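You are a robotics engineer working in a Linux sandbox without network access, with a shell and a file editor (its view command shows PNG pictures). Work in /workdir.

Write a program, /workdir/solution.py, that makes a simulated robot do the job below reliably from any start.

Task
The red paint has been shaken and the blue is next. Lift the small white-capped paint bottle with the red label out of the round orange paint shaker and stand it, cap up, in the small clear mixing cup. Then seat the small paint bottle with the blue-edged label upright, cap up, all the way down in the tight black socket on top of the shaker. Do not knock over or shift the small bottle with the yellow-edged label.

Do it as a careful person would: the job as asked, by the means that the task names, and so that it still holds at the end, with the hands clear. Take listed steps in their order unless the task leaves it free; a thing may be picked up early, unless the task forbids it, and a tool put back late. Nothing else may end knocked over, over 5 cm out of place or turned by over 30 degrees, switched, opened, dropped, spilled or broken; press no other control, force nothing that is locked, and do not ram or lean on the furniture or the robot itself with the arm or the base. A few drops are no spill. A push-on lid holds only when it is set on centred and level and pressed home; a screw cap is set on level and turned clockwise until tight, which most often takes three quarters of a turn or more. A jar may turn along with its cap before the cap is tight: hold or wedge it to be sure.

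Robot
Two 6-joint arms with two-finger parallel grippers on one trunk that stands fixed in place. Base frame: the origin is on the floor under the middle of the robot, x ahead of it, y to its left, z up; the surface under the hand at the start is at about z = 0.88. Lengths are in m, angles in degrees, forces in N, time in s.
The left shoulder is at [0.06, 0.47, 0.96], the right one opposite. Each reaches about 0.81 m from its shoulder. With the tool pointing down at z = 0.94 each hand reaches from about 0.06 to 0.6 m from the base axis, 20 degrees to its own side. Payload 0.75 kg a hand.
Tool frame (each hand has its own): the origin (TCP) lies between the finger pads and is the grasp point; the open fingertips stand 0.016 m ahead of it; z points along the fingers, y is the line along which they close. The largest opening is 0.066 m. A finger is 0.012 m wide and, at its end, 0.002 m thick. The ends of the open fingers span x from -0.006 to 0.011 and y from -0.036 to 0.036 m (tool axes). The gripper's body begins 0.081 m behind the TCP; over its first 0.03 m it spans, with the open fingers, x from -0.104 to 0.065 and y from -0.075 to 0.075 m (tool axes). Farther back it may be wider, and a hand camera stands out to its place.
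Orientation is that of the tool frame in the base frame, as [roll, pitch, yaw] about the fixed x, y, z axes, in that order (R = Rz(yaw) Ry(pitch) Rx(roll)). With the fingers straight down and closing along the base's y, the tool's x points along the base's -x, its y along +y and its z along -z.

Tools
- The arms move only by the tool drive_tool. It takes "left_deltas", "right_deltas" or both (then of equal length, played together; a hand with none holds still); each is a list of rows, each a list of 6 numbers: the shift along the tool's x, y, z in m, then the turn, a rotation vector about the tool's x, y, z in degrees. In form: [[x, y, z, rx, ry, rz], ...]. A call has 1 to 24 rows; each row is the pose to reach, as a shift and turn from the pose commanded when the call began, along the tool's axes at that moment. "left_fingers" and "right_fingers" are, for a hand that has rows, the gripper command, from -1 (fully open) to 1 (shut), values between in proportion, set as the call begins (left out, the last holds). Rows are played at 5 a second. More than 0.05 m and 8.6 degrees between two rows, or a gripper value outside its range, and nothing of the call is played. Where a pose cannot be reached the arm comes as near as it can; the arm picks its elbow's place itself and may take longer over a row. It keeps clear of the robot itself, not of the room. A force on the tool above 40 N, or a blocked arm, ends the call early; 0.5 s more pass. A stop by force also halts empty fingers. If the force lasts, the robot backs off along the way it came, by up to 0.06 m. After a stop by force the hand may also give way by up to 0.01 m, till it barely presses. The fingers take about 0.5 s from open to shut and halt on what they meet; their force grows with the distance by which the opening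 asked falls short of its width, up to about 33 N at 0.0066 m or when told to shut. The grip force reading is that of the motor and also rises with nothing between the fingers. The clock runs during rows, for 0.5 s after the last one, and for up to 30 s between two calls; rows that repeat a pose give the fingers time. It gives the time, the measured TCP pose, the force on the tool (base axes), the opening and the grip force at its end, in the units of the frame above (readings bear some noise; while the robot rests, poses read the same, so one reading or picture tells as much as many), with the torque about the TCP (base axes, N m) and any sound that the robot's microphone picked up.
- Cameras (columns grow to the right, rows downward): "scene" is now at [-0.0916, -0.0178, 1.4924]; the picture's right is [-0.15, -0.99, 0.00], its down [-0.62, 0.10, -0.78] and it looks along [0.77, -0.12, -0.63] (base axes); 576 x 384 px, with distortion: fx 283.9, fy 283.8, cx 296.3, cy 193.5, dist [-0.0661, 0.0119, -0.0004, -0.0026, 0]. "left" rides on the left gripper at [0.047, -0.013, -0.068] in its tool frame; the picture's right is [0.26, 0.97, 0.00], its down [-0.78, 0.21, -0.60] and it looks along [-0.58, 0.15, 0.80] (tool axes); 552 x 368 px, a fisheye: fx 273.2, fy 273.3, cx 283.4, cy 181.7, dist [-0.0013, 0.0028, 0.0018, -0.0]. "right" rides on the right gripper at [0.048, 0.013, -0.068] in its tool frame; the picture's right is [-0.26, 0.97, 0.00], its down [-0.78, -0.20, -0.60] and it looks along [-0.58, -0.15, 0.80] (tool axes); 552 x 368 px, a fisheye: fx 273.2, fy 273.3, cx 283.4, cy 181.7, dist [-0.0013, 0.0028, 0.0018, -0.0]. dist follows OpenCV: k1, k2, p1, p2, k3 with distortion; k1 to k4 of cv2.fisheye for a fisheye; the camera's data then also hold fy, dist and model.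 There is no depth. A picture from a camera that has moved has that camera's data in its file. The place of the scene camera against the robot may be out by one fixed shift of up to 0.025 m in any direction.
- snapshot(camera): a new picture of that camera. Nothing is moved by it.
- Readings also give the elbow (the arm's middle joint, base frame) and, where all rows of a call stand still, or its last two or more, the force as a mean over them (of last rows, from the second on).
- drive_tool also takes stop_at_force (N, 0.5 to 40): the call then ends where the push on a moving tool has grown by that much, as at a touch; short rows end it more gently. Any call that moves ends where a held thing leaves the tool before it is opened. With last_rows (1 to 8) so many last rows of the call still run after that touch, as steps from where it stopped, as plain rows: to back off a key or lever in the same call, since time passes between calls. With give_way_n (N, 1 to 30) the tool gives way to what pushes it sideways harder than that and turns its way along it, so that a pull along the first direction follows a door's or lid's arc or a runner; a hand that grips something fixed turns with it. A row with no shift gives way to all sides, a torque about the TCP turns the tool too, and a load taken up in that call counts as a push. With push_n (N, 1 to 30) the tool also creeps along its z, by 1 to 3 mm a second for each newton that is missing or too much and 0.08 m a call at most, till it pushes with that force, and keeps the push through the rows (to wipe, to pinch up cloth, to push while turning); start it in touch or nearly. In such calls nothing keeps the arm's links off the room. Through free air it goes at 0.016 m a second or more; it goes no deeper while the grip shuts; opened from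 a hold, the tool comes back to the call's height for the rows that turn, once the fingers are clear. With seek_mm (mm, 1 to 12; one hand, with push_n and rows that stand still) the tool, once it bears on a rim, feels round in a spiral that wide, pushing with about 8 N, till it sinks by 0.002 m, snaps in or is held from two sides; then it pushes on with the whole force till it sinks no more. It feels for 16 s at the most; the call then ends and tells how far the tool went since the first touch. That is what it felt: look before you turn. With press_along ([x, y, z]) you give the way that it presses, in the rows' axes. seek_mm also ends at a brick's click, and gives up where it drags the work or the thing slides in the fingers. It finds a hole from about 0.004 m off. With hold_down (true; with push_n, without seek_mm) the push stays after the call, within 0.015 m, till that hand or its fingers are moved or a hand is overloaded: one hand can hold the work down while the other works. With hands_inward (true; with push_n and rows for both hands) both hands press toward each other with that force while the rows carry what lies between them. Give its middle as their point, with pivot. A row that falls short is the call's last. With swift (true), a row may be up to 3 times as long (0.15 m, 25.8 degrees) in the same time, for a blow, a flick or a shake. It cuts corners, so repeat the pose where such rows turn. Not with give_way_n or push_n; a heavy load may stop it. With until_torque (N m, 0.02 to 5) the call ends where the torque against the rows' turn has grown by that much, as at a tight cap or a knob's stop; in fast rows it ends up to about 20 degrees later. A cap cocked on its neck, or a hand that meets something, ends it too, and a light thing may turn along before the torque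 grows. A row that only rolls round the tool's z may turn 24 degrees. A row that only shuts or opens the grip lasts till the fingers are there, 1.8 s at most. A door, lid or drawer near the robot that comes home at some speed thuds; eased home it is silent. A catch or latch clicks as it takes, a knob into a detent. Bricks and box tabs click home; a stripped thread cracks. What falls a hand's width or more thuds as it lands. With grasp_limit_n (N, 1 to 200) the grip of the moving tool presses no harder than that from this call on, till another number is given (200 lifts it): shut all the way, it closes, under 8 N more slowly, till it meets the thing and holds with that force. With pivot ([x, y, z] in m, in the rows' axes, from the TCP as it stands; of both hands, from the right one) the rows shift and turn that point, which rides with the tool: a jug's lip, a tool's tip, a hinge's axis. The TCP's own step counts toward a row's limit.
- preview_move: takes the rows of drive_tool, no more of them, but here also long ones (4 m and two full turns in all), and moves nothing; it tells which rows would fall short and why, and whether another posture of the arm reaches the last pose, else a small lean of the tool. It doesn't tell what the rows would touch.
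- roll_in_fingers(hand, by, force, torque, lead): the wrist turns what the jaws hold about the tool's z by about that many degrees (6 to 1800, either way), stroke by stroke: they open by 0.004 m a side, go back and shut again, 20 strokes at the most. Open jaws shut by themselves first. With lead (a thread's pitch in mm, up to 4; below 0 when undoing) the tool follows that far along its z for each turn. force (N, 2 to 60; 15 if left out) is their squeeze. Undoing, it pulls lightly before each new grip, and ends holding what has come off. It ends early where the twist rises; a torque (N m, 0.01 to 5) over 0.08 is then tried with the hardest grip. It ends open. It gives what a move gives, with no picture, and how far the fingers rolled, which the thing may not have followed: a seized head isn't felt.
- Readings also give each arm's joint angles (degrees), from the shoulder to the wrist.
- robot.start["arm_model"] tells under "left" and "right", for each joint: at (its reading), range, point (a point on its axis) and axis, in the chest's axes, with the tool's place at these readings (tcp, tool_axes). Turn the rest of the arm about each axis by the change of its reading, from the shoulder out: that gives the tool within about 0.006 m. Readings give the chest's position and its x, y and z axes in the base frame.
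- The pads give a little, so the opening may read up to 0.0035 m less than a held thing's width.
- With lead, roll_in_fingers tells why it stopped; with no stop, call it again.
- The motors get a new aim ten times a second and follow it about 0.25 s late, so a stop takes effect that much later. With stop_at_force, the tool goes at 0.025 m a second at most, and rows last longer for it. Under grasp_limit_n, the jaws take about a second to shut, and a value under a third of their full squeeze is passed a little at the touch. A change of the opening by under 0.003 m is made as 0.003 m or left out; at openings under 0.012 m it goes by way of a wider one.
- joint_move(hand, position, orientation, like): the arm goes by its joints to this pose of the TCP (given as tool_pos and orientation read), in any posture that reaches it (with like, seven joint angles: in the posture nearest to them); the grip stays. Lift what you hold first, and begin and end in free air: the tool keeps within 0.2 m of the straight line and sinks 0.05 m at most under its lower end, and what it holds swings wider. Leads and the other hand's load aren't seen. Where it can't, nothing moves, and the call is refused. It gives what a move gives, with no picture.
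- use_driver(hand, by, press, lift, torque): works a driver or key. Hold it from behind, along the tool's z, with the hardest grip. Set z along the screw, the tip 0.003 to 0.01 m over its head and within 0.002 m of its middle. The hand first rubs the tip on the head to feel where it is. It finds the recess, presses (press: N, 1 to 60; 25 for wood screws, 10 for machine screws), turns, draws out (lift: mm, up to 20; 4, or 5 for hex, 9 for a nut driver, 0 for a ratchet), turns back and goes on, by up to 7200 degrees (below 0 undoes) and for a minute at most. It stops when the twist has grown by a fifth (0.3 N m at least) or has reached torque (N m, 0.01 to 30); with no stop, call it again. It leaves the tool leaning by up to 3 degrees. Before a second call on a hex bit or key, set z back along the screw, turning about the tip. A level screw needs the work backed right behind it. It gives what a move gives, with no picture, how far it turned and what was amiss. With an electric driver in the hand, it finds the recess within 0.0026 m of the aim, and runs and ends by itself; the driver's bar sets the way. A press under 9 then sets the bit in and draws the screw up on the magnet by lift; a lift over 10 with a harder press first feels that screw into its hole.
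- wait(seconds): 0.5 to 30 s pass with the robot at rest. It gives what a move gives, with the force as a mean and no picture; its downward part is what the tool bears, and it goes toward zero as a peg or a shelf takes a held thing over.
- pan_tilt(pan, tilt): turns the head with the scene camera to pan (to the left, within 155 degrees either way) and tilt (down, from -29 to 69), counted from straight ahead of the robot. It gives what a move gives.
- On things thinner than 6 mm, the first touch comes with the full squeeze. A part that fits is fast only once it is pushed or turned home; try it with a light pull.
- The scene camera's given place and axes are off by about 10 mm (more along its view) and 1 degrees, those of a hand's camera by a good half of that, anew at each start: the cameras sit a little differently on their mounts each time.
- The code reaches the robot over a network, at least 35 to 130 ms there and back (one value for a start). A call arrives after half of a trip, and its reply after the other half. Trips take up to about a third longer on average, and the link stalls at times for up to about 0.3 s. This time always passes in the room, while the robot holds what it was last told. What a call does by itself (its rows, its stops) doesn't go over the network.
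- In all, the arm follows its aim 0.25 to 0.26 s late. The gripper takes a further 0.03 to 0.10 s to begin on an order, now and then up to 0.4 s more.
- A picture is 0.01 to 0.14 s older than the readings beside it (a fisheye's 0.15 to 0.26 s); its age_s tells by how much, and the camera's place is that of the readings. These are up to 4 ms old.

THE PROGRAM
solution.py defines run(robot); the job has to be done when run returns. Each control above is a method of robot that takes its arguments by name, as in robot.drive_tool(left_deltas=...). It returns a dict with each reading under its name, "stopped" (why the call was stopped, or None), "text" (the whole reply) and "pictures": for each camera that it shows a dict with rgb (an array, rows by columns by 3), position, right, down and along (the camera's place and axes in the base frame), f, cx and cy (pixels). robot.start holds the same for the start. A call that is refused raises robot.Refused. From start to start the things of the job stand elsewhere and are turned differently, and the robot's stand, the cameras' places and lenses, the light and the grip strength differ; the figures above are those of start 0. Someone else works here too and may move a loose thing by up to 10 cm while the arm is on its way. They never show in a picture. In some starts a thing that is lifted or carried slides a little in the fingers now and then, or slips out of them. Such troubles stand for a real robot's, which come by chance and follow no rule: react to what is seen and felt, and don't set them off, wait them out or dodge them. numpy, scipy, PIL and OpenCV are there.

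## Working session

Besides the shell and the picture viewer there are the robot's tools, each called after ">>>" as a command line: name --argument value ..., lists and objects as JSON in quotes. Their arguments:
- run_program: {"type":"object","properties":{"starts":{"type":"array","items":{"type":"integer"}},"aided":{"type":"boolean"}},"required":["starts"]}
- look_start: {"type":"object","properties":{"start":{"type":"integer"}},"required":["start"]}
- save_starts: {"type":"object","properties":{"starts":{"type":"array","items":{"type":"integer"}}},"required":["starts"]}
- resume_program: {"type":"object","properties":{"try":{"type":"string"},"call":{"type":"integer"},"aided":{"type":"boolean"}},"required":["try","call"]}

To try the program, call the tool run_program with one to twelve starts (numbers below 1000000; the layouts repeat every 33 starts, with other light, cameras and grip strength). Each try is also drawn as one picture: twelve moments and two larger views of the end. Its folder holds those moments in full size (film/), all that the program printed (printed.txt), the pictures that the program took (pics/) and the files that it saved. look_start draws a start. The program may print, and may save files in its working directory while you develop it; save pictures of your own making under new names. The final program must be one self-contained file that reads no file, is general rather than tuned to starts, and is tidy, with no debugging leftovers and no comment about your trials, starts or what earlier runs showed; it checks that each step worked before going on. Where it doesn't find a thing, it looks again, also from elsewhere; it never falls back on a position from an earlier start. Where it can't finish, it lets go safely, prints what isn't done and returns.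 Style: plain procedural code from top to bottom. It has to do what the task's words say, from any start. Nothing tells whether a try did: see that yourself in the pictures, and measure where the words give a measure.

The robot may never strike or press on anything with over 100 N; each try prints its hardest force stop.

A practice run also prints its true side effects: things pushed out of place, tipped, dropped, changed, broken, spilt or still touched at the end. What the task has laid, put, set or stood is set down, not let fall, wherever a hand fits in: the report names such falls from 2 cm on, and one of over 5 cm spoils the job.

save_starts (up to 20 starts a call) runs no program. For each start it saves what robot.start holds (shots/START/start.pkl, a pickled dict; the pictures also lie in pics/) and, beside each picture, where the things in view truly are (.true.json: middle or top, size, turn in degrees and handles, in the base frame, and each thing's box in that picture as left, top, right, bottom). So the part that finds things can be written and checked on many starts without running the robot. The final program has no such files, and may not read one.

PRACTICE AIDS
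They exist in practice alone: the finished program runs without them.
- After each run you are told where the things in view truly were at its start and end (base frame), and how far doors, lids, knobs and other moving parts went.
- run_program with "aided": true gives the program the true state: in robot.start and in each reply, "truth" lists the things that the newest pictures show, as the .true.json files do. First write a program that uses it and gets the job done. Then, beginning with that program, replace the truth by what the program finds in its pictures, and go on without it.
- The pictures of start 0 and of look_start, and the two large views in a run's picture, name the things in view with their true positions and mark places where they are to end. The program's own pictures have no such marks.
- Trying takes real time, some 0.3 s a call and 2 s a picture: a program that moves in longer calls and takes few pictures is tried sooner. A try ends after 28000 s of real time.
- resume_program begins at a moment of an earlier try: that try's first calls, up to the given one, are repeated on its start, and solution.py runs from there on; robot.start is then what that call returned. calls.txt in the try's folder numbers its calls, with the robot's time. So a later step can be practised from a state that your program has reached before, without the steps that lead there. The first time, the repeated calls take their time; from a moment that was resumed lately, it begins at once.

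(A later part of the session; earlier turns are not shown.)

>>> run_program --starts '[393,4001,4010,4019,4028,4033,4040,4047,7027,7048,8002,8023]'

```text
start 393: the program ran to its end; ended at 308 s after 162 calls; force stops 0; side effects: none; picture: runs/033_start393/film.png
truly, at the start (base frame, m): paint bottle middle [0.58, -0.05, 0.988], turned 90.0 degrees; funnel cup top [0.45, 0.09, 0.884], turned -114.0 degrees; paint bottle middle [0.465, -0.05, 0.917], turned -90.0 degrees; vortex cup top [0.58, -0.05, 0.951], turned -90.0 degrees; paint bottle middle [0.465, -0.11, 0.917], turned -90.0 degrees; paint bottle cap middle [0.465, -0.11, 0.946], turned -90.0 degrees; paint bottle cap middle [0.465, -0.05, 0.946], turned -90.0 degrees; red paint can nozzle middle [0.55, 0.105, 1.07], slid to -0.0 (shut 0.0, open 0.003); mixing cup middle [0.45, 0.09, 0.905], turned -114.0 degrees; primer can nozzle middle [0.55, 0.19, 1.07], slid to -0.0 (shut 0.0, open 0.003); red paint can middle [0.55, 0.105, 0.97], turned -90.0 degrees; spray booth power switch middle [0.512, 0.305, 1.242], turned to -9.0 degrees (shut -9.0, open 9.0); primer can middle [0.55, 0.19, 0.97], turned -90.0 degrees; paint bottle cap middle [0.58, -0.05, 1.017], turned 90.0 degrees; soap mould pattern middle [0.49, -0.2, 0.891], turned -90.0 degrees; paint shaker cup middle [0.58, -0.05, 0.952], slid to -0.0 (shut 0.0, open 0.004)
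truly, at the end (base frame, m): paint bottle middle [0.449, 0.09, 0.921], turned 95.0 degrees; funnel cup top [0.45, 0.09, 0.884], turned -114.0 degrees; paint bottle middle [0.58, -0.049, 0.988], turned -32.0 degrees; vortex cup top [0.58, -0.05, 0.951], turned -90.0 degrees; paint bottle middle [0.465, -0.11, 0.917], turned -90.0 degrees; spray booth power switch middle [0.512, 0.305, 1.242], turned to -9.0 degrees (shut -9.0, open 9.0); vacuum former power switch middle [0.531, -0.33, 0.93], turned to -9.0 degrees (shut -9.0, open 9.0); vacuum former vacuum switch middle [0.531, -0.51, 0.93], turned to -9.0 degrees (shut -9.0, open 9.0); primer can nozzle middle [0.55, 0.19, 1.07], slid to -0.0 (shut 0.0, open 0.003); soap mould pattern middle [0.49, -0.2, 0.891], turned -90.0 degrees; paint bottle cap middle [0.449, 0.09, 0.95], turned 95.0 degrees; paint bottle cap middle [0.465, -0.11, 0.946], turned -90.0 degrees; primer can middle [0.55, 0.19, 0.97], turned -90.0 degrees; vacuum former frame middle [0.625, -0.42, 0.999], slid to -0.0 (shut 0.0, open 0.195)
truly, parts that move: red paint can nozzle slides from 0 (shut) to 3 (open) mm: -0 at the start, -0 to -0 on the way, -0 at the end; primer can nozzle slides from 0 (shut) to 3 (open) mm: -0 at the start, -0 to -0 on the way, -0 at the end; spray booth power switch turns from -9 (shut) to 9 (open) degrees: -9 at the start, -9 to -9 on the way, -9 at the end; paint shaker cup slides from 0 (shut) to 4 (open) mm: -0 at the start, -0 to 0.6 on the way, -0 at the end; vacuum former power switch turns from -9 (shut) to 9 (open) degrees: -9 at the start, -9 to -9 on the way, -9 at the end; vacuum former vacuum switch turns from -9 (shut) to 9 (open) degrees: -9 at the start, -9 to -9 on the way, -9 at the end; vacuum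 former frame slides from 0 (shut) to 195 (open) mm: -0 at the start, -0 to -0 on the way, -0 at the end; paint shaker drive slides from -3 (shut) to 3 (open) mm: 0 at the start, 0 to 0 on the way, -0 at the end

start 4001: the program ran to its end; ended at 184 s after 129 calls; force stops 0; side effects: none; picture: runs/033_start4001/film.png
truly, at the start (base frame, m): paint bottle middle [0.48, -0.1, 0.988], turned 90.0 degrees; funnel cup top [0.355, 0.035, 0.884], turned 50.0 degrees; paint bottle middle [0.365, -0.1, 0.917], turned -90.0 degrees; vortex cup top [0.48, -0.1, 0.951], turned -90.0 degrees; paint bottle middle [0.365, -0.16, 0.917], turned -90.0 degrees; red paint can nozzle middle [0.45, 0.055, 1.07], slid to -0.0 (shut 0.0, open 0.003); primer can nozzle middle [0.45, 0.14, 1.07], slid to -0.0 (shut 0.0, open 0.003); paint bottle cap middle [0.365, -0.16, 0.946], turned -90.0 degrees; paint bottle cap middle [0.365, -0.1, 0.946], turned -90.0 degrees; red paint can middle [0.45, 0.055, 0.97], turned -90.0 degrees; mixing cup middle [0.355, 0.035, 0.905], turned 50.0 degrees; paint bottle cap middle [0.48, -0.1, 1.017], turned 90.0 degrees; primer can middle [0.45, 0.14, 0.97], turned -90.0 degrees; soap mould pattern middle [0.39, -0.25, 0.891], turned -90.0 degrees; paint shaker cup middle [0.48, -0.1, 0.952], slid to -0.0 (shut 0.0, open 0.004); vacuum former power switch middle [0.431, -0.38, 0.93], turned to -9.0 degrees (shut -9.0, open 9.0)
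truly, at the end (base frame, m): paint bottle middle [0.357, 0.037, 0.921], turned 108.0 degrees; funnel cup top [0.355, 0.035, 0.884], turned 50.0 degrees; paint bottle middle [0.48, -0.1, 0.988], turned -119.0 degrees; vortex cup top [0.48, -0.1, 0.951], turned -90.0 degrees; paint bottle middle [0.365, -0.16, 0.917], turned -90.0 degrees; spray booth power switch middle [0.413, 0.255, 1.242], turned to -9.0 degrees (shut -9.0, open 9.0); vacuum former power switch middle [0.431, -0.38, 0.93], turned to -9.0 degrees (shut -9.0, open 9.0); vacuum former vacuum switch middle [0.431, -0.56, 0.93], turned to -9.0 degrees (shut -9.0, open 9.0); vacuum former frame middle [0.525, -0.47, 0.999], slid to -0.0 (shut 0.0, open 0.195); soap mould pattern middle [0.39, -0.25, 0.891], turned -90.0 degrees; paint bottle cap middle [0.365, -0.16, 0.946], turned -90.0 degrees; primer can nozzle middle [0.45, 0.14, 1.07], slid to -0.0 (shut 0.0, open 0.003); vacuum former clamp ring middle [0.552, -0.498, 1.006], turned to -0.0 degrees (shut 0.0, open 92.0); vacuum former middle [0.57, -0.47, 1.085], turned -90.0 degrees; desk sign blank middle [0.54, 0.45, 0.954], turned -90.0 degrees; styrene sheet middle [0.57, -0.47, 1.29], turned -90.0 degrees
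truly, parts that move: red paint can nozzle slides from 0 (shut) to 3 (open) mm: -0 at the start, -0 to -0 on the way, -0 at the end; primer can nozzle slides from 0 (shut) to 3 (open) mm: -0 at the start, -0 to -0 on the way, -0 at the end; paint shaker cup slides from 0 (shut) to 4 (open) mm: -0 at the start, -0 to 0.9 on the way, -0 at the end; vacuum former power switch turns from -9 (shut) to 9 (open) degrees: -9 at the start, -9 to -9 on the way, -9 at the end; vacuum former vacuum switch turns from -9 (shut) to 9 (open) degrees: -9 at the start, -9 to -9 on the way, -9 at the end; vacuum former frame slides from 0 (shut) to 195 (open) mm: -0 at the start, -0 to -0 on the way, -0 at the end; vacuum former clamp ring turns from 0 (shut) to 92 (open) degrees: -0 at the start, -0 to -0 on the way, -0 at the end; spray booth power switch turns from -9 (shut) to 9 (open) degrees: -9 at the start, -9 to -9 on the way, -9 at the end

start 4010: the program ran to its end; ended at 199 s after 135 calls; force stops 0; side effects: none; picture: runs/033_start4010/film.png
truly, at the start (base frame, m): paint bottle middle [0.48, -0.05, 0.988], turned 90.0 degrees; funnel cup top [0.367, 0.136, 0.884], turned -80.0 degrees; paint bottle middle [0.365, -0.05, 0.917], turned -90.0 degrees; vortex cup top [0.48, -0.05, 0.951], turned -90.0 degrees; paint bottle middle [0.365, -0.11, 0.917], turned -90.0 degrees; red paint can nozzle middle [0.45, 0.105, 1.07], slid to -0.0 (shut 0.0, open 0.003); primer can nozzle middle [0.45, 0.19, 1.07], slid to -0.0 (shut 0.0, open 0.003); paint bottle cap middle [0.365, -0.11, 0.946], turned -90.0 degrees; paint bottle cap middle [0.365, -0.05, 0.946], turned -90.0 degrees; paint bottle cap middle [0.48, -0.05, 1.017], turned 90.0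 degrees; spray booth power switch middle [0.413, 0.305, 1.242], turned to -9.0 degrees (shut -9.0, open 9.0); red paint can middle [0.45, 0.105, 0.97], turned -90.0 degrees; mixing cup middle [0.367, 0.136, 0.905], turned -80.0 degrees; primer can middle [0.45, 0.19, 0.97], turned -90.0 degrees; soap mould pattern middle [0.39, -0.2, 0.891], turned -90.0 degrees; paint shaker cup middle [0.48, -0.05, 0.952], slid to -0.0 (shut 0.0, open 0.004)
truly, at the end (base frame, m): paint bottle middle [0.368, 0.138, 0.921], turned 119.0 degrees; funnel cup top [0.367, 0.136, 0.884], turned -80.0 degrees; paint bottle middle [0.48, -0.05, 0.988], turned -119.0 degrees; vortex cup top [0.48, -0.05, 0.951], turned -90.0 degrees; paint bottle middle [0.365, -0.11, 0.917], turned -90.0 degrees; spray booth power switch middle [0.413, 0.305, 1.242], turned to -9.0 degrees (shut -9.0, open 9.0); vacuum former power switch middle [0.431, -0.33, 0.93], turned to -9.0 degrees (shut -9.0, open 9.0); vacuum former vacuum switch middle [0.431, -0.51, 0.93], turned to -9.0 degrees (shut -9.0, open 9.0); primer can nozzle middle [0.45, 0.19, 1.07], slid to -0.0 (shut 0.0, open 0.003); vacuum former frame middle [0.525, -0.42, 0.999], slid to -0.0 (shut 0.0, open 0.195); vacuum former clamp ring middle [0.552, -0.448, 1.006], turned to -0.0 degrees (shut 0.0, open 92.0); soap mould pattern middle [0.39, -0.2, 0.891], turned -90.0 degrees; paint bottle cap middle [0.368, 0.137, 0.95], turned 119.0 degrees; vacuum former middle [0.57, -0.42, 1.085], turned -90.0 degrees; primer can middle [0.45, 0.19, 0.97], turned -90.0 degrees; paint bottle cap middle [0.365, -0.11, 0.946], turned -90.0 degrees
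truly, parts that move: red paint can nozzle slides from 0 (shut) to 3 (open) mm: -0 at the start, -0 to -0 on the way, -0 at the end; primer can nozzle slides from 0 (shut) to 3 (open) mm: -0 at the start, -0 to -0 on the way, -0 at the end; spray booth power switch turns from -9 (shut) to 9 (open) degrees: -9 at the start, -9 to -9 on the way, -9 at the end; paint shaker cup slides from 0 (shut) to 4 (open) mm: -0 at the start, -0 to 0.2 on the way, -0 at the end; vacuum former power switch turns from -9 (shut) to 9 (open) degrees: -9 at the start, -9 to -9 on the way, -9 at the end; vacuum former vacuum switch turns from -9 (shut) to 9 (open) degrees: -9 at the start, -9 to -9 on the way, -9 at the end; vacuum former frame slides from 0 (shut) to 195 (open) mm: -0 at the start, -0 to -0 on the way, -0 at the end; vacuum former clamp ring turns from 0 (shut) to 92 (open) degrees: -0 at the start, -0 to -0 on the way, -0 at the end

start 4019: the program ran to its end; ended at 182 s after 127 calls; force stops 0; side effects: none; picture: runs/033_start4019/film.png
truly, at the start (base frame, m): paint bottle middle [0.53, -0.1, 0.988], turned 90.0 degrees; funnel cup top [0.389, 0.052, 0.884], turned 87.0 degrees; paint bottle middle [0.415, -0.1, 0.917], turned -90.0 degrees; vortex cup top [0.53, -0.1, 0.951], turned -90.0 degrees; paint bottle middle [0.415, -0.16, 0.917], turned -90.0 degrees; red paint can nozzle middle [0.5, 0.055, 1.07], slid to -0.0 (shut 0.0, open 0.003); paint bottle cap middle [0.415, -0.16, 0.946], turned -90.0 degrees; primer can nozzle middle [0.5, 0.14, 1.07], slid to -0.0 (shut 0.0, open 0.003); paint bottle cap middle [0.415, -0.1, 0.946], turned -90.0 degrees; mixing cup middle [0.389, 0.052, 0.905], turned 87.0 degrees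; spray booth power switch middle [0.463, 0.255, 1.242], turned to -9.0 degrees (shut -9.0, open 9.0); red paint can middle [0.5, 0.055, 0.97], turned -90.0 degrees; primer can middle [0.5, 0.14, 0.97], turned -90.0 degrees; soap mould pattern middle [0.44, -0.25, 0.891], turned -90.0 degrees; paint bottle cap middle [0.53, -0.1, 1.017], turned 90.0 degrees; paint shaker cup middle [0.53, -0.1, 0.952], slid to -0.0 (shut 0.0, open 0.004)
truly, at the end (base frame, m): paint bottle middle [0.391, 0.054, 0.921], turned 109.0 degrees; funnel cup top [0.389, 0.052, 0.884], turned 87.0 degrees; paint bottle middle [0.53, -0.1, 0.988], turned -115.0 degrees; vortex cup top [0.53, -0.1, 0.951], turned -90.0 degrees; paint bottle middle [0.415, -0.16, 0.917], turned -90.0 degrees; spray booth power switch middle [0.463, 0.255, 1.242], turned to -9.0 degrees (shut -9.0, open 9.0); vacuum former power switch middle [0.481, -0.38, 0.93], turned to -9.0 degrees (shut -9.0, open 9.0); vacuum former vacuum switch middle [0.481, -0.56, 0.93], turned to -9.0 degrees (shut -9.0, open 9.0); soap mould pattern middle [0.44, -0.25, 0.891], turned -90.0 degrees; paint bottle cap middle [0.415, -0.16, 0.946], turned -90.0 degrees; vacuum former frame middle [0.575, -0.47, 0.999], slid to -0.0 (shut 0.0, open 0.195); primer can nozzle middle [0.5, 0.14, 1.07], slid to -0.0 (shut 0.0, open 0.003); vacuum former clamp ring middle [0.602, -0.498, 1.006], turned to -0.0 degrees (shut 0.0, open 92.0); vacuum former middle [0.62, -0.47, 1.085], turned -90.0 degrees; styrene sheet middle [0.62, -0.47, 1.29], turned -90.0 degrees; styrene sheet middle [0.62, -0.47, 1.291], turned -87.0 degrees
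truly, parts that move: red paint can nozzle slides from 0 (shut) to 3 (open) mm: -0 at the start, -0 to -0 on the way, -0 at the end; primer can nozzle slides from 0 (shut) to 3 (open) mm: -0 at the start, -0 to -0 on the way, -0 at the end; spray booth power switch turns from -9 (shut) to 9 (open) degrees: -9 at the start, -9 to -9 on the way, -9 at the end; paint shaker cup slides from 0 (shut) to 4 (open) mm: -0 at the start, -0 to 2.2 on the way, -0 at the end; vacuum former power switch turns from -9 (shut) to 9 (open) degrees: -9 at the start, -9 to -9 on the way, -9 at the end; vacuum former vacuum switch turns from -9 (shut) to 9 (open) degrees: -9 at the start, -9 to -9 on the way, -9 at the end; vacuum former frame slides from 0 (shut) to 195 (open) mm: -0 at the start, -0 to -0 on the way, -0 at the end; vacuum former clamp ring turns from 0 (shut) to 92 (open) degrees: -0 at the start, -0 to -0 on the way, -0 at the end

start 4028: the program ran to its end; ended at 286 s after 177 calls; force stops 0; side effects: none; picture: runs/033_start4028/film.png
truly, at the start (base frame, m): paint bottle middle [0.53, -0.1, 0.988], turned 90.0 degrees; funnel cup top [0.415, 0.154, 0.884], turned -32.0 degrees; paint bottle middle [0.415, -0.1, 0.917], turned -90.0 degrees; vortex cup top [0.53, -0.1, 0.951], turned -90.0 degrees; paint bottle middle [0.415, -0.16, 0.917], turned -90.0 degrees; paint bottle cap middle [0.415, -0.16, 0.946], turned -90.0 degrees; red paint can nozzle middle [0.5, 0.055, 1.07], slid to -0.0 (shut 0.0, open 0.003); paint bottle cap middle [0.415, -0.1, 0.946], turned -90.0 degrees; primer can nozzle middle [0.5, 0.14, 1.07], slid to -0.0 (shut 0.0, open 0.003); paint bottle cap middle [0.53, -0.1, 1.017], turned 90.0 degrees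; spray booth power switch middle [0.462, 0.255, 1.242], turned to -9.0 degrees (shut -9.0, open 9.0); red paint can middle [0.5, 0.055, 0.97], turned -90.0 degrees; mixing cup middle [0.415, 0.154, 0.905], turned -32.0 degrees; primer can middle [0.5, 0.14, 0.97], turned -90.0 degrees; soap mould pattern middle [0.44, -0.25, 0.891], turned -90.0 degrees; paint shaker cup middle [0.53, -0.1, 0.952], slid to -0.0 (shut 0.0, open 0.004)
truly, at the end (base frame, m): paint bottle middle [0.418, 0.152, 0.921], turned 113.0 degrees; funnel cup top [0.415, 0.154, 0.884], turned -32.0 degrees; paint bottle middle [0.53, -0.1, 0.988], turned -127.0 degrees; vortex cup top [0.53, -0.1, 0.951], turned -90.0 degrees; paint bottle middle [0.415, -0.16, 0.917], turned -90.0 degrees; spray booth power switch middle [0.462, 0.255, 1.242], turned to -9.0 degrees (shut -9.0, open 9.0); vacuum former power switch middle [0.481, -0.38, 0.93], turned to -9.0 degrees (shut -9.0, open 9.0); vacuum former vacuum switch middle [0.481, -0.56, 0.93], turned to -9.0 degrees (shut -9.0, open 9.0); paint bottle cap middle [0.418, 0.152, 0.95], turned 113.0 degrees; paint bottle cap middle [0.415, -0.16, 0.946], turned -90.0 degrees; soap mould pattern middle [0.44, -0.25, 0.891], turned -90.0 degrees; primer can nozzle middle [0.5, 0.14, 1.07], slid to -0.0 (shut 0.0, open 0.003); vacuum former frame middle [0.575, -0.47, 0.999], slid to -0.0 (shut 0.0, open 0.195); mixing cup middle [0.415, 0.154, 0.905], turned -32.0 degrees; vacuum former clamp ring middle [0.602, -0.498, 1.006], turned to -0.0 degrees (shut 0.0, open 92.0); vacuum former middle [0.62, -0.47, 1.085], turned -90.0 degrees
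truly, parts that move: red paint can nozzle slides from 0 (shut) to 3 (open) mm: -0 at the start, -0 to -0 on the way, -0 at the end; primer can nozzle slides from 0 (shut) to 3 (open) mm: -0 at the start, -0 to -0 on the way, -0 at the end; spray booth power switch turns from -9 (shut) to 9 (open) degrees: -9 at the start, -9 to -9 on the way, -9 at the end; paint shaker cup slides from 0 (shut) to 4 (open) mm: -0 at the start, -0 to 0.6 on the way, -0 at the end; vacuum former power switch turns from -9 (shut) to 9 (open) degrees: -9 at the start, -9 to -9 on the way, -9 at the end; vacuum former vacuum switch turns from -9 (shut) to 9 (open) degrees: -9 at the start, -9 to -9 on the way, -9 at the end; vacuum former frame slides from 0 (shut) to 195 (open) mm: -0 at the start, -0 to -0 on the way, -0 at the end; vacuum former clamp ring turns from 0 (shut) to 92 (open) degrees: -0 at the start, -0 to -0 on the way, -0 at the end

start 4033: the program ran to its end; ended at 465 s after 297 calls; force stops 0; side effects: none; picture: runs/033_start4033/film.png
truly, at the start (base frame, m): paint bottle middle [0.58, -0.15, 0.988], turned 90.0 degrees; funnel cup top [0.462, -0.071, 0.884], turned 145.0 degrees; paint bottle middle [0.465, -0.15, 0.917], turned -90.0 degrees; vortex cup top [0.58, -0.15, 0.951], turned -90.0 degrees; paint bottle middle [0.465, -0.21, 0.917], turned -90.0 degrees; paint bottle cap middle [0.465, -0.21, 0.946], turned -90.0 degrees; paint bottle cap middle [0.465, -0.15, 0.946], turned -90.0 degrees; soap mould pattern middle [0.49, -0.3, 0.891], turned -90.0 degrees; paint bottle cap middle [0.58, -0.15, 1.017], turned 90.0 degrees; vacuum former power switch middle [0.531, -0.43, 0.93], turned to -9.0 degrees (shut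 -9.0, open 9.0); mixing cup middle [0.462, -0.071, 0.905], turned 145.0 degrees; paint shaker cup middle [0.58, -0.15, 0.952], slid to -0.0 (shut 0.0, open 0.004); spray booth power switch middle [0.513, 0.205, 1.242], turned to -9.0 degrees (shut -9.0, open 9.0); red paint can nozzle middle [0.55, 0.005, 1.07], slid to -0.0 (shut 0.0, open 0.003); paint shaker middle [0.58, -0.15, 0.911], turned -90.0 degrees; red paint can middle [0.55, 0.005, 0.97], turned -90.0 degrees
truly, at the end (base frame, m): paint bottle middle [0.461, -0.068, 0.921], turned 104.0 degrees; funnel cup top [0.462, -0.071, 0.884], turned 145.0 degrees; paint bottle middle [0.58, -0.15, 0.988], turned 141.0 degrees; vortex cup top [0.58, -0.15, 0.951], turned -90.0 degrees; paint bottle middle [0.46, -0.212, 0.917], turned -94.0 degrees; paint bottle cap middle [0.46, -0.212, 0.946], turned -94.0 degrees; spray booth power switch middle [0.513, 0.205, 1.242], turned to -9.0 degrees (shut -9.0, open 9.0); vacuum former power switch middle [0.531, -0.43, 0.93], turned to -9.0 degrees (shut -9.0, open 9.0); soap mould pattern middle [0.49, -0.302, 0.891], turned -92.0 degrees; vacuum former vacuum switch middle [0.531, -0.61, 0.93], turned to -9.0 degrees (shut -9.0, open 9.0)
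truly, parts that move: vacuum former power switch turns from -9 (shut) to 9 (open) degrees: -9 at the start, -9 to -9 on the way, -9 at the end; paint shaker cup slides from 0 (shut) to 4 (open) mm: -0 at the start, -0 to 1.3 on the way, -0 at the end; spray booth power switch turns from -9 (shut) to 9 (open) degrees: -9 at the start, -9 to -9 on the way, -9 at the end; red paint can nozzle slides from 0 (shut) to 3 (open) mm: -0 at the start, -0 to -0 on the way, -0 at the end; spray booth turntable turns from 0 (shut) to 360 (open) degrees: 0 at the start, 0 to 0 on the way, 0 at the end; vacuum former vacuum switch turns from -9 (shut) to 9 (open) degrees: -9 at the start, -9 to -9 on the way, -9 at the end; primer can nozzle slides from 0 (shut) to 3 (open) mm: -0 at the start, -0 to -0 on the way, -0 at the end; vacuum former frame slides from 0 (shut) to 195 (open) mm: -0 at the start, -0 to -0 on the way, -0 at the end
Setback: the bottle slipped out of the fingers
Setback: the bottle slipped out of the fingers
Setback: the bottle slipped out of the fingers
Setback: no arm can take the blue bottle to the shaker

start 4040: the program ran to its end; ended at 190 s after 127 calls; force stops 0; side effects: none; picture: runs/033_start4040/film.png
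truly, at the start (base frame, m): paint bottle middle [0.53, -0.1, 0.988], turned 90.0 degrees; funnel cup top [0.42, 0.008, 0.884], turned -63.0 degrees; paint bottle middle [0.415, -0.1, 0.917], turned -90.0 degrees; vortex cup top [0.53, -0.1, 0.951], turned -90.0 degrees; paint bottle middle [0.415, -0.16, 0.917], turned -90.0 degrees; paint bottle cap middle [0.415, -0.16, 0.946], turned -90.0 degrees; red paint can nozzle middle [0.5, 0.055, 1.07], slid to -0.0 (shut 0.0, open 0.003); primer can nozzle middle [0.5, 0.14, 1.07], slid to -0.0 (shut 0.0, open 0.003); paint bottle cap middle [0.415, -0.1, 0.946], turned -90.0 degrees; paint bottle cap middle [0.53, -0.1, 1.017], turned 90.0 degrees; red paint can middle [0.5, 0.055, 0.97], turned -90.0 degrees; primer can middle [0.5, 0.14, 0.97], turned -90.0 degrees; mixing cup middle [0.42, 0.008, 0.905], turned -63.0 degrees; soap mould pattern middle [0.44, -0.25, 0.891], turned -90.0 degrees; paint shaker cup middle [0.53, -0.1, 0.952], slid to -0.0 (shut 0.0, open 0.004); vacuum former power switch middle [0.481, -0.38, 0.93], turned to -9.0 degrees (shut -9.0, open 9.0)
truly, at the end (base frame, m): paint bottle middle [0.423, 0.011, 0.921], turned 105.0 degrees; funnel cup top [0.42, 0.008, 0.884], turned -63.0 degrees; paint bottle middle [0.53, -0.1, 0.988], turned -128.0 degrees; vortex cup top [0.53, -0.1, 0.951], turned -90.0 degrees; paint bottle middle [0.415, -0.16, 0.917], turned -90.0 degrees; spray booth power switch middle [0.463, 0.255, 1.242], turned to -9.0 degrees (shut -9.0, open 9.0); vacuum former power switch middle [0.481, -0.38, 0.93], turned to -9.0 degrees (shut -9.0, open 9.0); paint bottle cap middle [0.415, -0.16, 0.946], turned -90.0 degrees; soap mould pattern middle [0.44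, -0.25, 0.891], turned -90.0 degrees; vacuum former vacuum switch middle [0.481, -0.56, 0.93], turned to -9.0 degrees (shut -9.0, open 9.0); vacuum former frame middle [0.575, -0.47, 0.999], slid to -0.0 (shut 0.0, open 0.195); primer can nozzle middle [0.5, 0.14, 1.07], slid to -0.0 (shut 0.0, open 0.003); vacuum former clamp ring middle [0.602, -0.498, 1.006], turned to -0.0 degrees (shut 0.0, open 92.0); vacuum former middle [0.62, -0.47, 1.085], turned -90.0 degrees; desk sign blank middle [0.59, 0.45, 0.954], turned -90.0 degrees; styrene sheet middle [0.62, -0.47, 1.29], turned -90.0 degrees
truly, parts that move: red paint can nozzle slides from 0 (shut) to 3 (open) mm: -0 at the start, -0 to -0 on the way, -0 at the end; primer can nozzle slides from 0 (shut) to 3 (open) mm: -0 at the start, -0 to -0 on the way, -0 at the end; paint shaker cup slides from 0 (shut) to 4 (open) mm: -0 at the start, -0 to 1.3 on the way, -0 at the end; vacuum former power switch turns from -9 (shut) to 9 (open) degrees: -9 at the start, -9 to -9 on the way, -9 at the end; vacuum former vacuum switch turns from -9 (shut) to 9 (open) degrees: -9 at the start, -9 to -9 on the way, -9 at the end; vacuum former frame slides from 0 (shut) to 195 (open) mm: -0 at the start, -0 to -0 on the way, -0 at the end; vacuum former clamp ring turns from 0 (shut) to 92 (open) degrees: -0 at the start, -0 to -0 on the way, -0 at the end; spray booth power switch turns from -9 (shut) to 9 (open) degrees: -9 at the start, -9 to -9 on the way, -9 at the end

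start 4047: the program ran to its end; ended at 182 s after 133 calls; force stops 0; side effects: none; picture: runs/033_start4047/film.png
truly, at the start (base frame, m): paint bottle middle [0.53, -0.15, 0.988], turned 90.0 degrees; funnel cup top [0.402, 0.003, 0.884], turned -179.0 degrees; paint bottle middle [0.415, -0.15, 0.917], turned -90.0 degrees; vortex cup top [0.53, -0.15, 0.951], turned -90.0 degrees; paint bottle middle [0.415, -0.21, 0.917], turned -90.0 degrees; paint bottle cap middle [0.415, -0.21, 0.946], turned -90.0 degrees; paint bottle cap middle [0.415, -0.15, 0.946], turned -90.0 degrees; paint bottle cap middle [0.53, -0.15, 1.017], turned 90.0 degrees; soap mould pattern middle [0.44, -0.3, 0.891], turned -90.0 degrees; red paint can nozzle middle [0.5, 0.005, 1.07], slid to -0.0 (shut 0.0, open 0.003); paint shaker cup middle [0.53, -0.15, 0.952], slid to -0.0 (shut 0.0, open 0.004); spray booth power switch middle [0.463, 0.205, 1.242], turned to -9.0 degrees (shut -9.0, open 9.0); mixing cup middle [0.402, 0.003, 0.905], turned -179.0 degrees; paint shaker middle [0.53, -0.15, 0.911], turned -90.0 degrees; red paint can middle [0.5, 0.005, 0.97], turned -90.0 degrees; vacuum former power switch middle [0.481, -0.43, 0.93], turned to -9.0 degrees (shut -9.0, open 9.0)
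truly, at the end (base frame, m): paint bottle middle [0.404, 0.005, 0.921], turned 109.0 degrees; funnel cup top [0.402, 0.003, 0.884], turned -179.0 degrees; paint bottle middle [0.53, -0.15, 0.988], turned -129.0 degrees; vortex cup top [0.53, -0.15, 0.951], turned -90.0 degrees; paint bottle middle [0.415, -0.21, 0.917], turned -90.0 degrees; spray booth power switch middle [0.463, 0.205, 1.242], turned to -9.0 degrees (shut -9.0, open 9.0); paint bottle cap middle [0.415, -0.21, 0.946], turned -90.0 degrees; vacuum former power switch middle [0.481, -0.43, 0.93], turned to -9.0 degrees (shut -9.0, open 9.0); soap mould pattern middle [0.44, -0.3, 0.891], turned -90.0 degrees; vacuum former vacuum switch middle [0.481, -0.61, 0.93], turned to -9.0 degrees (shut -9.0, open 9.0); vacuum former frame middle [0.575, -0.52, 0.999], slid to -0.0 (shut 0.0, open 0.195); paint bottle cap middle [0.53, -0.15, 1.017], turned -129.0 degrees; vacuum former middle [0.62, -0.52, 1.085], turned -90.0 degrees; vacuum former clamp ring middle [0.602, -0.548, 1.006], turned to -0.0 degrees (shut 0.0, open 92.0); desk sign blank middle [0.59, 0.4, 0.954], turned -90.0 degrees; primer can nozzle middle [0.5, 0.09, 1.07], slid to -0.0 (shut 0.0, open 0.003)
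truly, parts that move: red paint can nozzle slides from 0 (shut) to 3 (open) mm: -0 at the start, -0 to -0 on the way, -0 at the end; paint shaker cup slides from 0 (shut) to 4 (open) mm: -0 at the start, -0 to -0 on the way, -0 at the end; spray booth power switch turns from -9 (shut) to 9 (open) degrees: -9 at the start, -9 to -9 on the way, -9 at the end; vacuum former power switch turns from -9 (shut) to 9 (open) degrees: -9 at the start, -9 to -9 on the way, -9 at the end; spray booth turntable turns from 0 (shut) to 360 (open) degrees: 0 at the start, 0 to 0 on the way, 0 at the end; vacuum former vacuum switch turns from -9 (shut) to 9 (open) degrees: -9 at the start, -9 to -9 on the way, -9 at the end; vacuum former frame slides from 0 (shut) to 195 (open) mm: -0 at the start, -0 to -0 on the way, -0 at the end; vacuum former clamp ring turns from 0 (shut) to 92 (open) degrees: -0 at the start, -0 to -0 on the way, -0 at the end

start 7027: the program ran to its end; ended at 189 s after 131 calls; force stops 0; side effects: none; picture: runs/033_start7027/film.png
truly, at the start (base frame, m): paint bottle middle [0.53, -0.1, 0.988], turned 90.0 degrees; funnel cup top [0.397, 0.05, 0.884], turned -136.0 degrees; paint bottle middle [0.415, -0.1, 0.917], turned -90.0 degrees; vortex cup top [0.53, -0.1, 0.951], turned -90.0 degrees; paint bottle middle [0.415, -0.16, 0.917], turned -90.0 degrees; paint bottle cap middle [0.415, -0.16, 0.946], turned -90.0 degrees; red paint can nozzle middle [0.5, 0.055, 1.07], slid to -0.0 (shut 0.0, open 0.003); paint bottle cap middle [0.415, -0.1, 0.946], turned -90.0 degrees; primer can nozzle middle [0.5, 0.14, 1.07], slid to -0.0 (shut 0.0, open 0.003); mixing cup middle [0.397, 0.05, 0.905], turned -136.0 degrees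; paint bottle cap middle [0.53, -0.1, 1.017], turned 90.0 degrees; spray booth power switch middle [0.463, 0.255, 1.242], turned to -9.0 degrees (shut -9.0, open 9.0); red paint can middle [0.5, 0.055, 0.97], turned -90.0 degrees; primer can middle [0.5, 0.14, 0.97], turned -90.0 degrees; soap mould pattern middle [0.44, -0.25, 0.891], turned -90.0 degrees; paint shaker cup middle [0.53, -0.1, 0.952], slid to -0.0 (shut 0.0, open 0.004)
truly, at the end (base frame, m): paint bottle middle [0.4, 0.053, 0.921], turned 109.0 degrees; funnel cup top [0.397, 0.05, 0.884], turned -136.0 degrees; paint bottle middle [0.53, -0.1, 0.988], turned -118.0 degrees; vortex cup top [0.53, -0.1, 0.951], turned -90.0 degrees; paint bottle middle [0.415, -0.16, 0.917], turned -90.0 degrees; spray booth power switch middle [0.463, 0.255, 1.242], turned to -9.0 degrees (shut -9.0, open 9.0); vacuum former power switch middle [0.481, -0.38, 0.93], turned to -9.0 degrees (shut -9.0, open 9.0); vacuum former vacuum switch middle [0.481, -0.56, 0.93], turned to -9.0 degrees (shut -9.0, open 9.0); paint bottle cap middle [0.415, -0.16, 0.946], turned -90.0 degrees; soap mould pattern middle [0.44, -0.25, 0.891], turned -90.0 degrees; vacuum former frame middle [0.575, -0.47, 0.999], slid to -0.0 (shut 0.0, open 0.195); primer can nozzle middle [0.5, 0.14, 1.07], slid to -0.0 (shut 0.0, open 0.003); vacuum former clamp ring middle [0.602, -0.498, 1.006], turned to -0.0 degrees (shut 0.0, open 92.0); vacuum former middle [0.62, -0.47, 1.085], turned -90.0 degrees; styrene sheet middle [0.62, -0.47, 1.29], turned -90.0 degrees; styrene sheet middle [0.62, -0.47, 1.291], turned -87.0 degrees
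truly, parts that move: red paint can nozzle slides from 0 (shut) to 3 (open) mm: -0 at the start, -0 to -0 on the way, -0 at the end; primer can nozzle slides from 0 (shut) to 3 (open) mm: -0 at the start, -0 to -0 on the way, -0 at the end; spray booth power switch turns from -9 (shut) to 9 (open) degrees: -9 at the start, -9 to -9 on the way, -9 at the end; paint shaker cup slides from 0 (shut) to 4 (open) mm: -0 at the start, -0 to 1.9 on the way, -0 at the end; vacuum former power switch turns from -9 (shut) to 9 (open) degrees: -9 at the start, -9 to -9 on the way, -9 at the end; vacuum former vacuum switch turns from -9 (shut) to 9 (open) degrees: -9 at the start, -9 to -9 on the way, -9 at the end; vacuum former frame slides from 0 (shut) to 195 (open) mm: -0 at the start, -0 to -0 on the way, -0 at the end; vacuum former clamp ring turns from 0 (shut) to 92 (open) degrees: -0 at the start, -0 to -0 on the way, -0 at the end

start 7048: the program ran to its end; ended at 173 s after 121 calls; force stops 0; side effects: none; picture: runs/033_start7048/film.png
truly, at the start (base frame, m): paint bottle middle [0.48, -0.15, 0.988], turned 90.0 degrees; funnel cup top [0.36, -0.001, 0.884], turned 103.0 degrees; paint bottle middle [0.365, -0.15, 0.917], turned -90.0 degrees; vortex cup top [0.48, -0.15, 0.951], turned -90.0 degrees; paint bottle middle [0.365, -0.21, 0.917], turned -90.0 degrees; paint bottle cap middle [0.365, -0.21, 0.946], turned -90.0 degrees; paint bottle cap middle [0.365, -0.15, 0.946], turned -90.0 degrees; paint bottle cap middle [0.48, -0.15, 1.017], turned 90.0 degrees; spray booth power switch middle [0.412, 0.205, 1.242], turned to -9.0 degrees (shut -9.0, open 9.0); red paint can nozzle middle [0.45, 0.005, 1.07], slid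 to -0.0 (shut 0.0, open 0.003); paint shaker cup middle [0.48, -0.15, 0.952], slid to -0.0 (shut 0.0, open 0.004); soap mould pattern middle [0.39, -0.3, 0.891], turned -90.0 degrees; desk sign blank middle [0.54, 0.4, 0.954], turned -90.0 degrees; paint shaker middle [0.48, -0.15, 0.911], turned -90.0 degrees; vacuum former power switch middle [0.431, -0.43, 0.93], turned to -9.0 degrees (shut -9.0, open 9.0); red paint can middle [0.45, 0.005, 0.97], turned -90.0 degrees
truly, at the end (base frame, m): paint bottle middle [0.362, 0.002, 0.921], turned 110.0 degrees; funnel cup top [0.361, 0.0, 0.884], turned 103.0 degrees; paint bottle middle [0.48, -0.15, 0.988], turned -116.0 degrees; vortex cup top [0.48, -0.15, 0.951], turned -90.0 degrees; paint bottle middle [0.365, -0.21, 0.917], turned -90.0 degrees; spray booth power switch middle [0.412, 0.205, 1.242], turned to -9.0 degrees (shut -9.0, open 9.0); vacuum former power switch middle [0.431, -0.43, 0.93], turned to -9.0 degrees (shut -9.0, open 9.0); paint bottle cap middle [0.365, -0.21, 0.946], turned -90.0 degrees; soap mould pattern middle [0.39, -0.3, 0.891], turned -90.0 degrees; vacuum former frame middle [0.525, -0.52, 0.999], slid to -0.0 (shut 0.0, open 0.195); vacuum former vacuum switch middle [0.431, -0.61, 0.93], turned to -9.0 degrees (shut -9.0, open 9.0); vacuum former middle [0.57, -0.52, 1.085], turned -90.0 degrees; vacuum former clamp ring middle [0.552, -0.548, 1.006], turned to -0.0 degrees (shut 0.0, open 92.0); desk sign blank middle [0.54, 0.4, 0.954], turned -90.0 degrees; paint bottle cap middle [0.48, -0.15, 1.017], turned -116.0 degrees; styrene sheet middle [0.57, -0.52, 1.29], turned -90.0 degrees
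truly, parts that move: spray booth power switch turns from -9 (shut) to 9 (open) degrees: -9 at the start, -9 to -9 on the way, -9 at the end; red paint can nozzle slides from 0 (shut) to 3 (open) mm: -0 at the start, -0 to -0 on the way, -0 at the end; paint shaker cup slides from 0 (shut) to 4 (open) mm: -0 at the start, -0 to 0.5 on the way, -0 at the end; vacuum former power switch turns from -9 (shut) to 9 (open) degrees: -9 at the start, -9 to -9 on the way, -9 at the end; spray booth turntable turns from 0 (shut) to 360 (open) degrees: 0 at the start, 0 to 0 on the way, 0 at the end; vacuum former frame slides from 0 (shut) to 195 (open) mm: -0 at the start, -0 to -0 on the way, -0 at the end; vacuum former vacuum switch turns from -9 (shut) to 9 (open) degrees: -9 at the start, -9 to -9 on the way, -9 at the end; vacuum former clamp ring turns from 0 (shut) to 92 (open) degrees: -0 at the start, -0 to -0 on the way, -0 at the end

start 8002: the program ran to its end; ended at 266 s after 147 calls; force stops 0; side effects: none; picture: runs/033_start8002/film.png
truly, at the start (base frame, m): paint bottle middle [0.48, -0.05, 0.988], turned 90.0 degrees; funnel cup top [0.354, 0.206, 0.884], turned 86.0 degrees; paint bottle middle [0.365, -0.05, 0.917], turned -90.0 degrees; vortex cup top [0.48, -0.05, 0.951], turned -90.0 degrees; paint bottle middle [0.365, -0.11, 0.917], turned -90.0 degrees; red paint can nozzle middle [0.45, 0.105, 1.07], slid to -0.0 (shut 0.0, open 0.003); primer can nozzle middle [0.45, 0.19, 1.07], slid to -0.0 (shut 0.0, open 0.003); paint bottle cap middle [0.365, -0.11, 0.946], turned -90.0 degrees; paint bottle cap middle [0.365, -0.05, 0.946], turned -90.0 degrees; red paint can middle [0.45, 0.105, 0.97], turned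 -90.0 degrees; paint bottle cap middle [0.48, -0.05, 1.017], turned 90.0 degrees; primer can middle [0.45, 0.19, 0.97], turned -90.0 degrees; mixing cup middle [0.354, 0.206, 0.905], turned 86.0 degrees; spray booth power switch middle [0.413, 0.305, 1.242], turned to -9.0 degrees (shut -9.0, open 9.0); soap mould pattern middle [0.39, -0.2, 0.891], turned -90.0 degrees; paint shaker cup middle [0.48, -0.05, 0.952], slid to -0.0 (shut 0.0, open 0.004)
truly, at the end (base frame, m): paint bottle middle [0.358, 0.204, 0.921], turned 119.0 degrees; funnel cup top [0.355, 0.206, 0.884], turned 86.0 degrees; paint bottle middle [0.48, -0.05, 0.988], turned -110.0 degrees; vortex cup top [0.48, -0.05, 0.951], turned -90.0 degrees; paint bottle middle [0.365, -0.11, 0.917], turned -90.0 degrees; spray booth power switch middle [0.413, 0.305, 1.242], turned to -9.0 degrees (shut -9.0, open 9.0); vacuum former power switch middle [0.431, -0.33, 0.93], turned to -9.0 degrees (shut -9.0, open 9.0); paint bottle cap middle [0.358, 0.204, 0.95], turned 119.0 degrees; vacuum former vacuum switch middle [0.431, -0.51, 0.93], turned to -9.0 degrees (shut -9.0, open 9.0); primer can nozzle middle [0.45, 0.19, 1.07], slid to -0.0 (shut 0.0, open 0.003); vacuum former frame middle [0.525, -0.42, 0.999], slid to -0.0 (shut 0.0, open 0.195); mixing cup middle [0.355, 0.206, 0.905], turned 86.0 degrees; vacuum former clamp ring middle [0.552, -0.448, 1.006], turned to -0.0 degrees (shut 0.0, open 92.0); primer can middle [0.45, 0.19, 0.97], turned -90.0 degrees; vacuum former middle [0.57, -0.42, 1.085], turned -90.0 degrees; soap mould pattern middle [0.39, -0.2, 0.891], turned -90.0 degrees
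truly, parts that move: red paint can nozzle slides from 0 (shut) to 3 (open) mm: -0 at the start, -0 to -0 on the way, -0 at the end; primer can nozzle slides from 0 (shut) to 3 (open) mm: -0 at the start, -0 to -0 on the way, -0 at the end; spray booth power switch turns from -9 (shut) to 9 (open) degrees: -9 at the start, -9 to -9 on the way, -9 at the end; paint shaker cup slides from 0 (shut) to 4 (open) mm: -0 at the start, -0 to 2.4 on the way, -0 at the end; vacuum former power switch turns from -9 (shut) to 9 (open) degrees: -9 at the start, -9 to -9 on the way, -9 at the end; vacuum former vacuum switch turns from -9 (shut) to 9 (open) degrees: -9 at the start, -9 to -9 on the way, -9 at the end; vacuum former frame slides from 0 (shut) to 195 (open) mm: -0 at the start, -0 to -0 on the way, -0 at the end; vacuum former clamp ring turns from 0 (shut) to 92 (open) degrees: -0 at the start, -0 to -0 on the way, -0 at the end

start 8023: the program ran to its end; ended at 187 s after 131 calls; force stops 0; side effects: none; picture: runs/033_start8023/film.png
truly, at the start (base frame, m): paint bottle middle [0.53, -0.1, 0.988], turned 90.0 degrees; funnel cup top [0.401, 0.081, 0.884], turned -139.0 degrees; paint bottle middle [0.415, -0.1, 0.917], turned -90.0 degrees; vortex cup top [0.53, -0.1, 0.951], turned -90.0 degrees; paint bottle middle [0.415, -0.16, 0.917], turned -90.0 degrees; paint bottle cap middle [0.415, -0.16, 0.946], turned -90.0 degrees; primer can nozzle middle [0.5, 0.14, 1.07], slid to -0.0 (shut 0.0, open 0.003); red paint can nozzle middle [0.5, 0.055, 1.07], slid to -0.0 (shut 0.0, open 0.003); paint bottle cap middle [0.415, -0.1, 0.946], turned -90.0 degrees; mixing cup middle [0.401, 0.081, 0.905], turned -139.0 degrees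; paint bottle cap middle [0.53, -0.1, 1.017], turned 90.0 degrees; primer can middle [0.5, 0.14, 0.97], turned -90.0 degrees; red paint can middle [0.5, 0.055, 0.97], turned -90.0 degrees; soap mould pattern middle [0.44, -0.25, 0.891], turned -90.0 degrees; paint shaker cup middle [0.53, -0.1, 0.952], slid to -0.0 (shut 0.0, open 0.004); vacuum former power switch middle [0.481, -0.38, 0.93], turned to -9.0 degrees (shut -9.0, open 9.0)
truly, at the end (base frame, m): paint bottle middle [0.404, 0.082, 0.921], turned 110.0 degrees; funnel cup top [0.401, 0.081, 0.884], turned -139.0 degrees; paint bottle middle [0.53, -0.1, 0.988], turned -120.0 degrees; vortex cup top [0.53, -0.1, 0.951], turned -90.0 degrees; paint bottle middle [0.415, -0.16, 0.917], turned -90.0 degrees; spray booth power switch middle [0.463, 0.255, 1.242], turned to -9.0 degrees (shut -9.0, open 9.0); vacuum former power switch middle [0.481, -0.38, 0.93], turned to -9.0 degrees (shut -9.0, open 9.0); vacuum former vacuum switch middle [0.481, -0.56, 0.93], turned to -9.0 degrees (shut -9.0, open 9.0); paint bottle cap middle [0.415, -0.16, 0.946], turned -90.0 degrees; soap mould pattern middle [0.44, -0.25, 0.891], turned -90.0 degrees; vacuum former frame middle [0.575, -0.47, 0.999], slid to -0.0 (shut 0.0, open 0.195); primer can nozzle middle [0.5, 0.14, 1.07], slid to -0.0 (shut 0.0, open 0.003); vacuum former clamp ring middle [0.602, -0.498, 1.006], turned to -0.0 degrees (shut 0.0, open 92.0); vacuum former middle [0.62, -0.47, 1.085], turned -90.0 degrees; paint bottle cap middle [0.404, 0.082, 0.95], turned 110.0 degrees; desk sign blank middle [0.59, 0.45, 0.954], turned -90.0 degrees
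truly, parts that move: primer can nozzle slides from 0 (shut) to 3 (open) mm: -0 at the start, -0 to -0 on the way, -0 at the end; red paint can nozzle slides from 0 (shut) to 3 (open) mm: -0 at the start, -0 to -0 on the way, -0 at the end; paint shaker cup slides from 0 (shut) to 4 (open) mm: -0 at the start, -0 to 1.9 on the way, -0 at the end; vacuum former power switch turns from -9 (shut) to 9 (open) degrees: -9 at the start, -9 to -9 on the way, -9 at the end; vacuum former vacuum switch turns from -9 (shut) to 9 (open) degrees: -9 at the start, -9 to -9 on the way, -9 at the end; vacuum former frame slides from 0 (shut) to 195 (open) mm: -0 at the start, -0 to -0 on the way, -0 at the end; vacuum former clamp ring turns from 0 (shut) to 92 (open) degrees: -0 at the start, -0 to -0 on the way, -0 at the end; spray booth power switch turns from -9 (shut) to 9 (open) degrees: -9 at the start, -9 to -9 on the way, -9 at the end
```

View /workdir/runs/033_start4033/film.png

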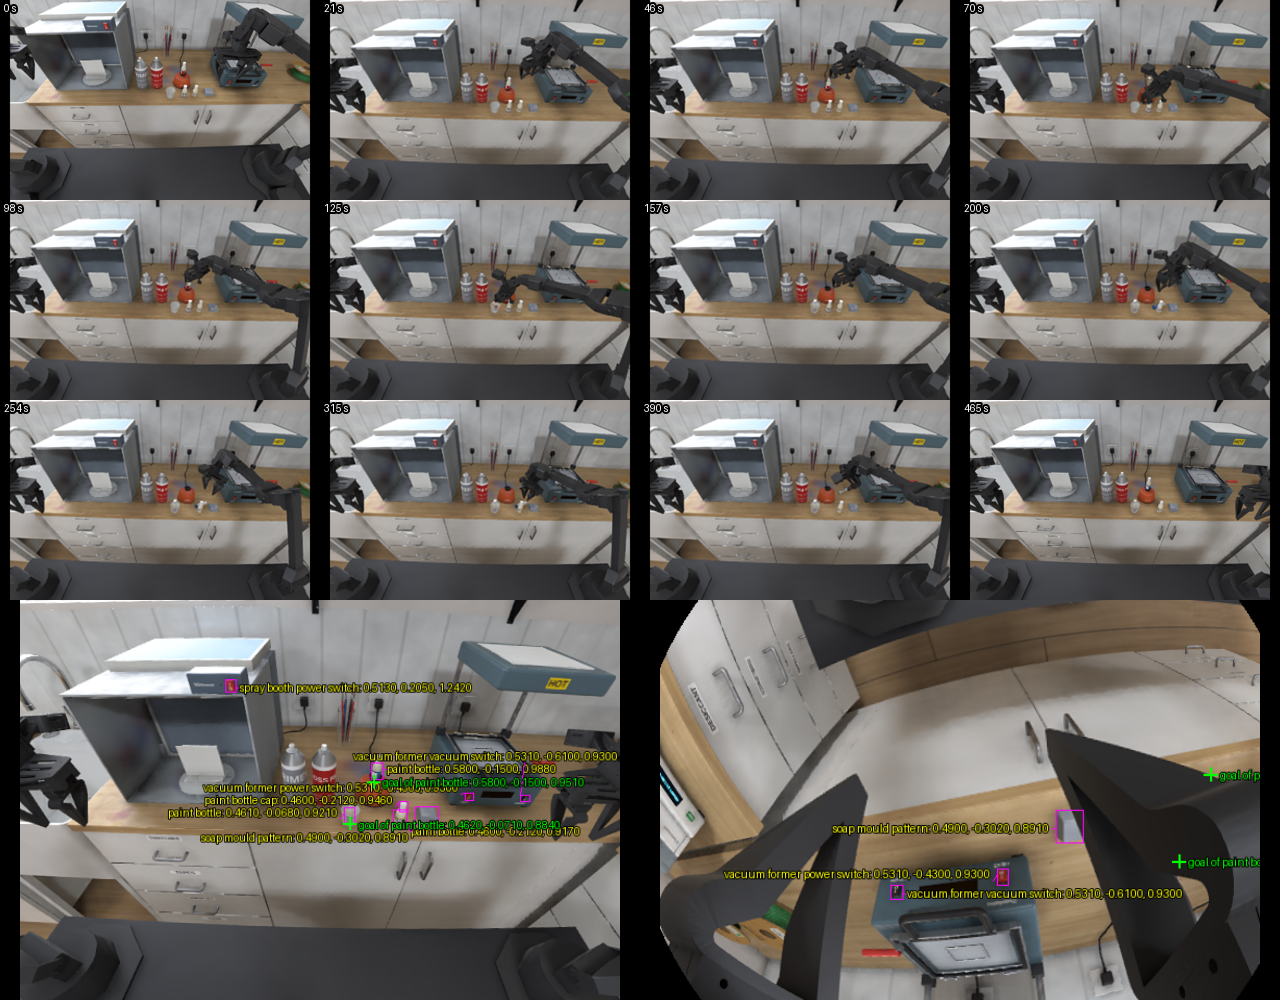

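```bash
cd /workdir && ls runs/033_start4033/pics | grep png | sed 's/.png//' | tr '\n' ' '; echo; sed -n '1,4p;120,124p' runs/033_start4033/calls.txt | cut -c1-200; grep -n -i "wait\|stop\|left the\|slip" runs/033_start4033/calls.txt | cut -c1-140 | head -30
```

```text
000_left 000_right 000_scene 010_scene 014_right 018_right 022_right 026_right 029_right 033_right 037_right 041_right 057_right 061_right 065_right 068_right 073_right 077_right 087_right 091_right 094_right 101_right 105_right 117_right 127_right 130_right 134_right 137_right 141_right 145_right 148_right 155_right 166_right 170_right 174_right 179_right 183_right 186_right 205_right 208_right 212_right 216_right 220_right 224_right 227_right 232_right 235_right 240_right 245_right 249_right 259_right 269_right 273_right 278_right 281_right 286_right 290_right 293_right 299_right 304_right 307_right 313_right 321_right 331_right 334_right 
1 2.5 s joint_move
2 3.3 s joint_move
3 5.9 s drive_tool
4 9.6 s drive_tool
120 173.1 s drive_tool
121 173.2 s snapshot
122 175.4 s drive_tool
123 176.4 s drive_tool
124 176.4 s snapshot
7:7 14.8 s wait
40:40 63.4 s wait
134:134 190.8 s wait
167:167 248.6 s wait
```

```bash
cd /workdir && python3 - <<'E'
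from PIL import Image, ImageDraw
d='runs/033_start4033/pics/'
names=['145','148','155','166','170','179','186','205','212','220','227','240']
W,H=414,276
im=Image.new('RGB',(W*4,H*3))
for i,n in enumerate(names):
    a=Image.open(d+n+'_right.png').convert('RGB').resize((W,H))
    ImageDraw.Draw(a).text((5,5),n,fill=(255,255,0))
    im.paste(a,((i%4)*W,(i//4)*H))
im.save('/tmp/m.png')
E
```

```text
(no output)
```

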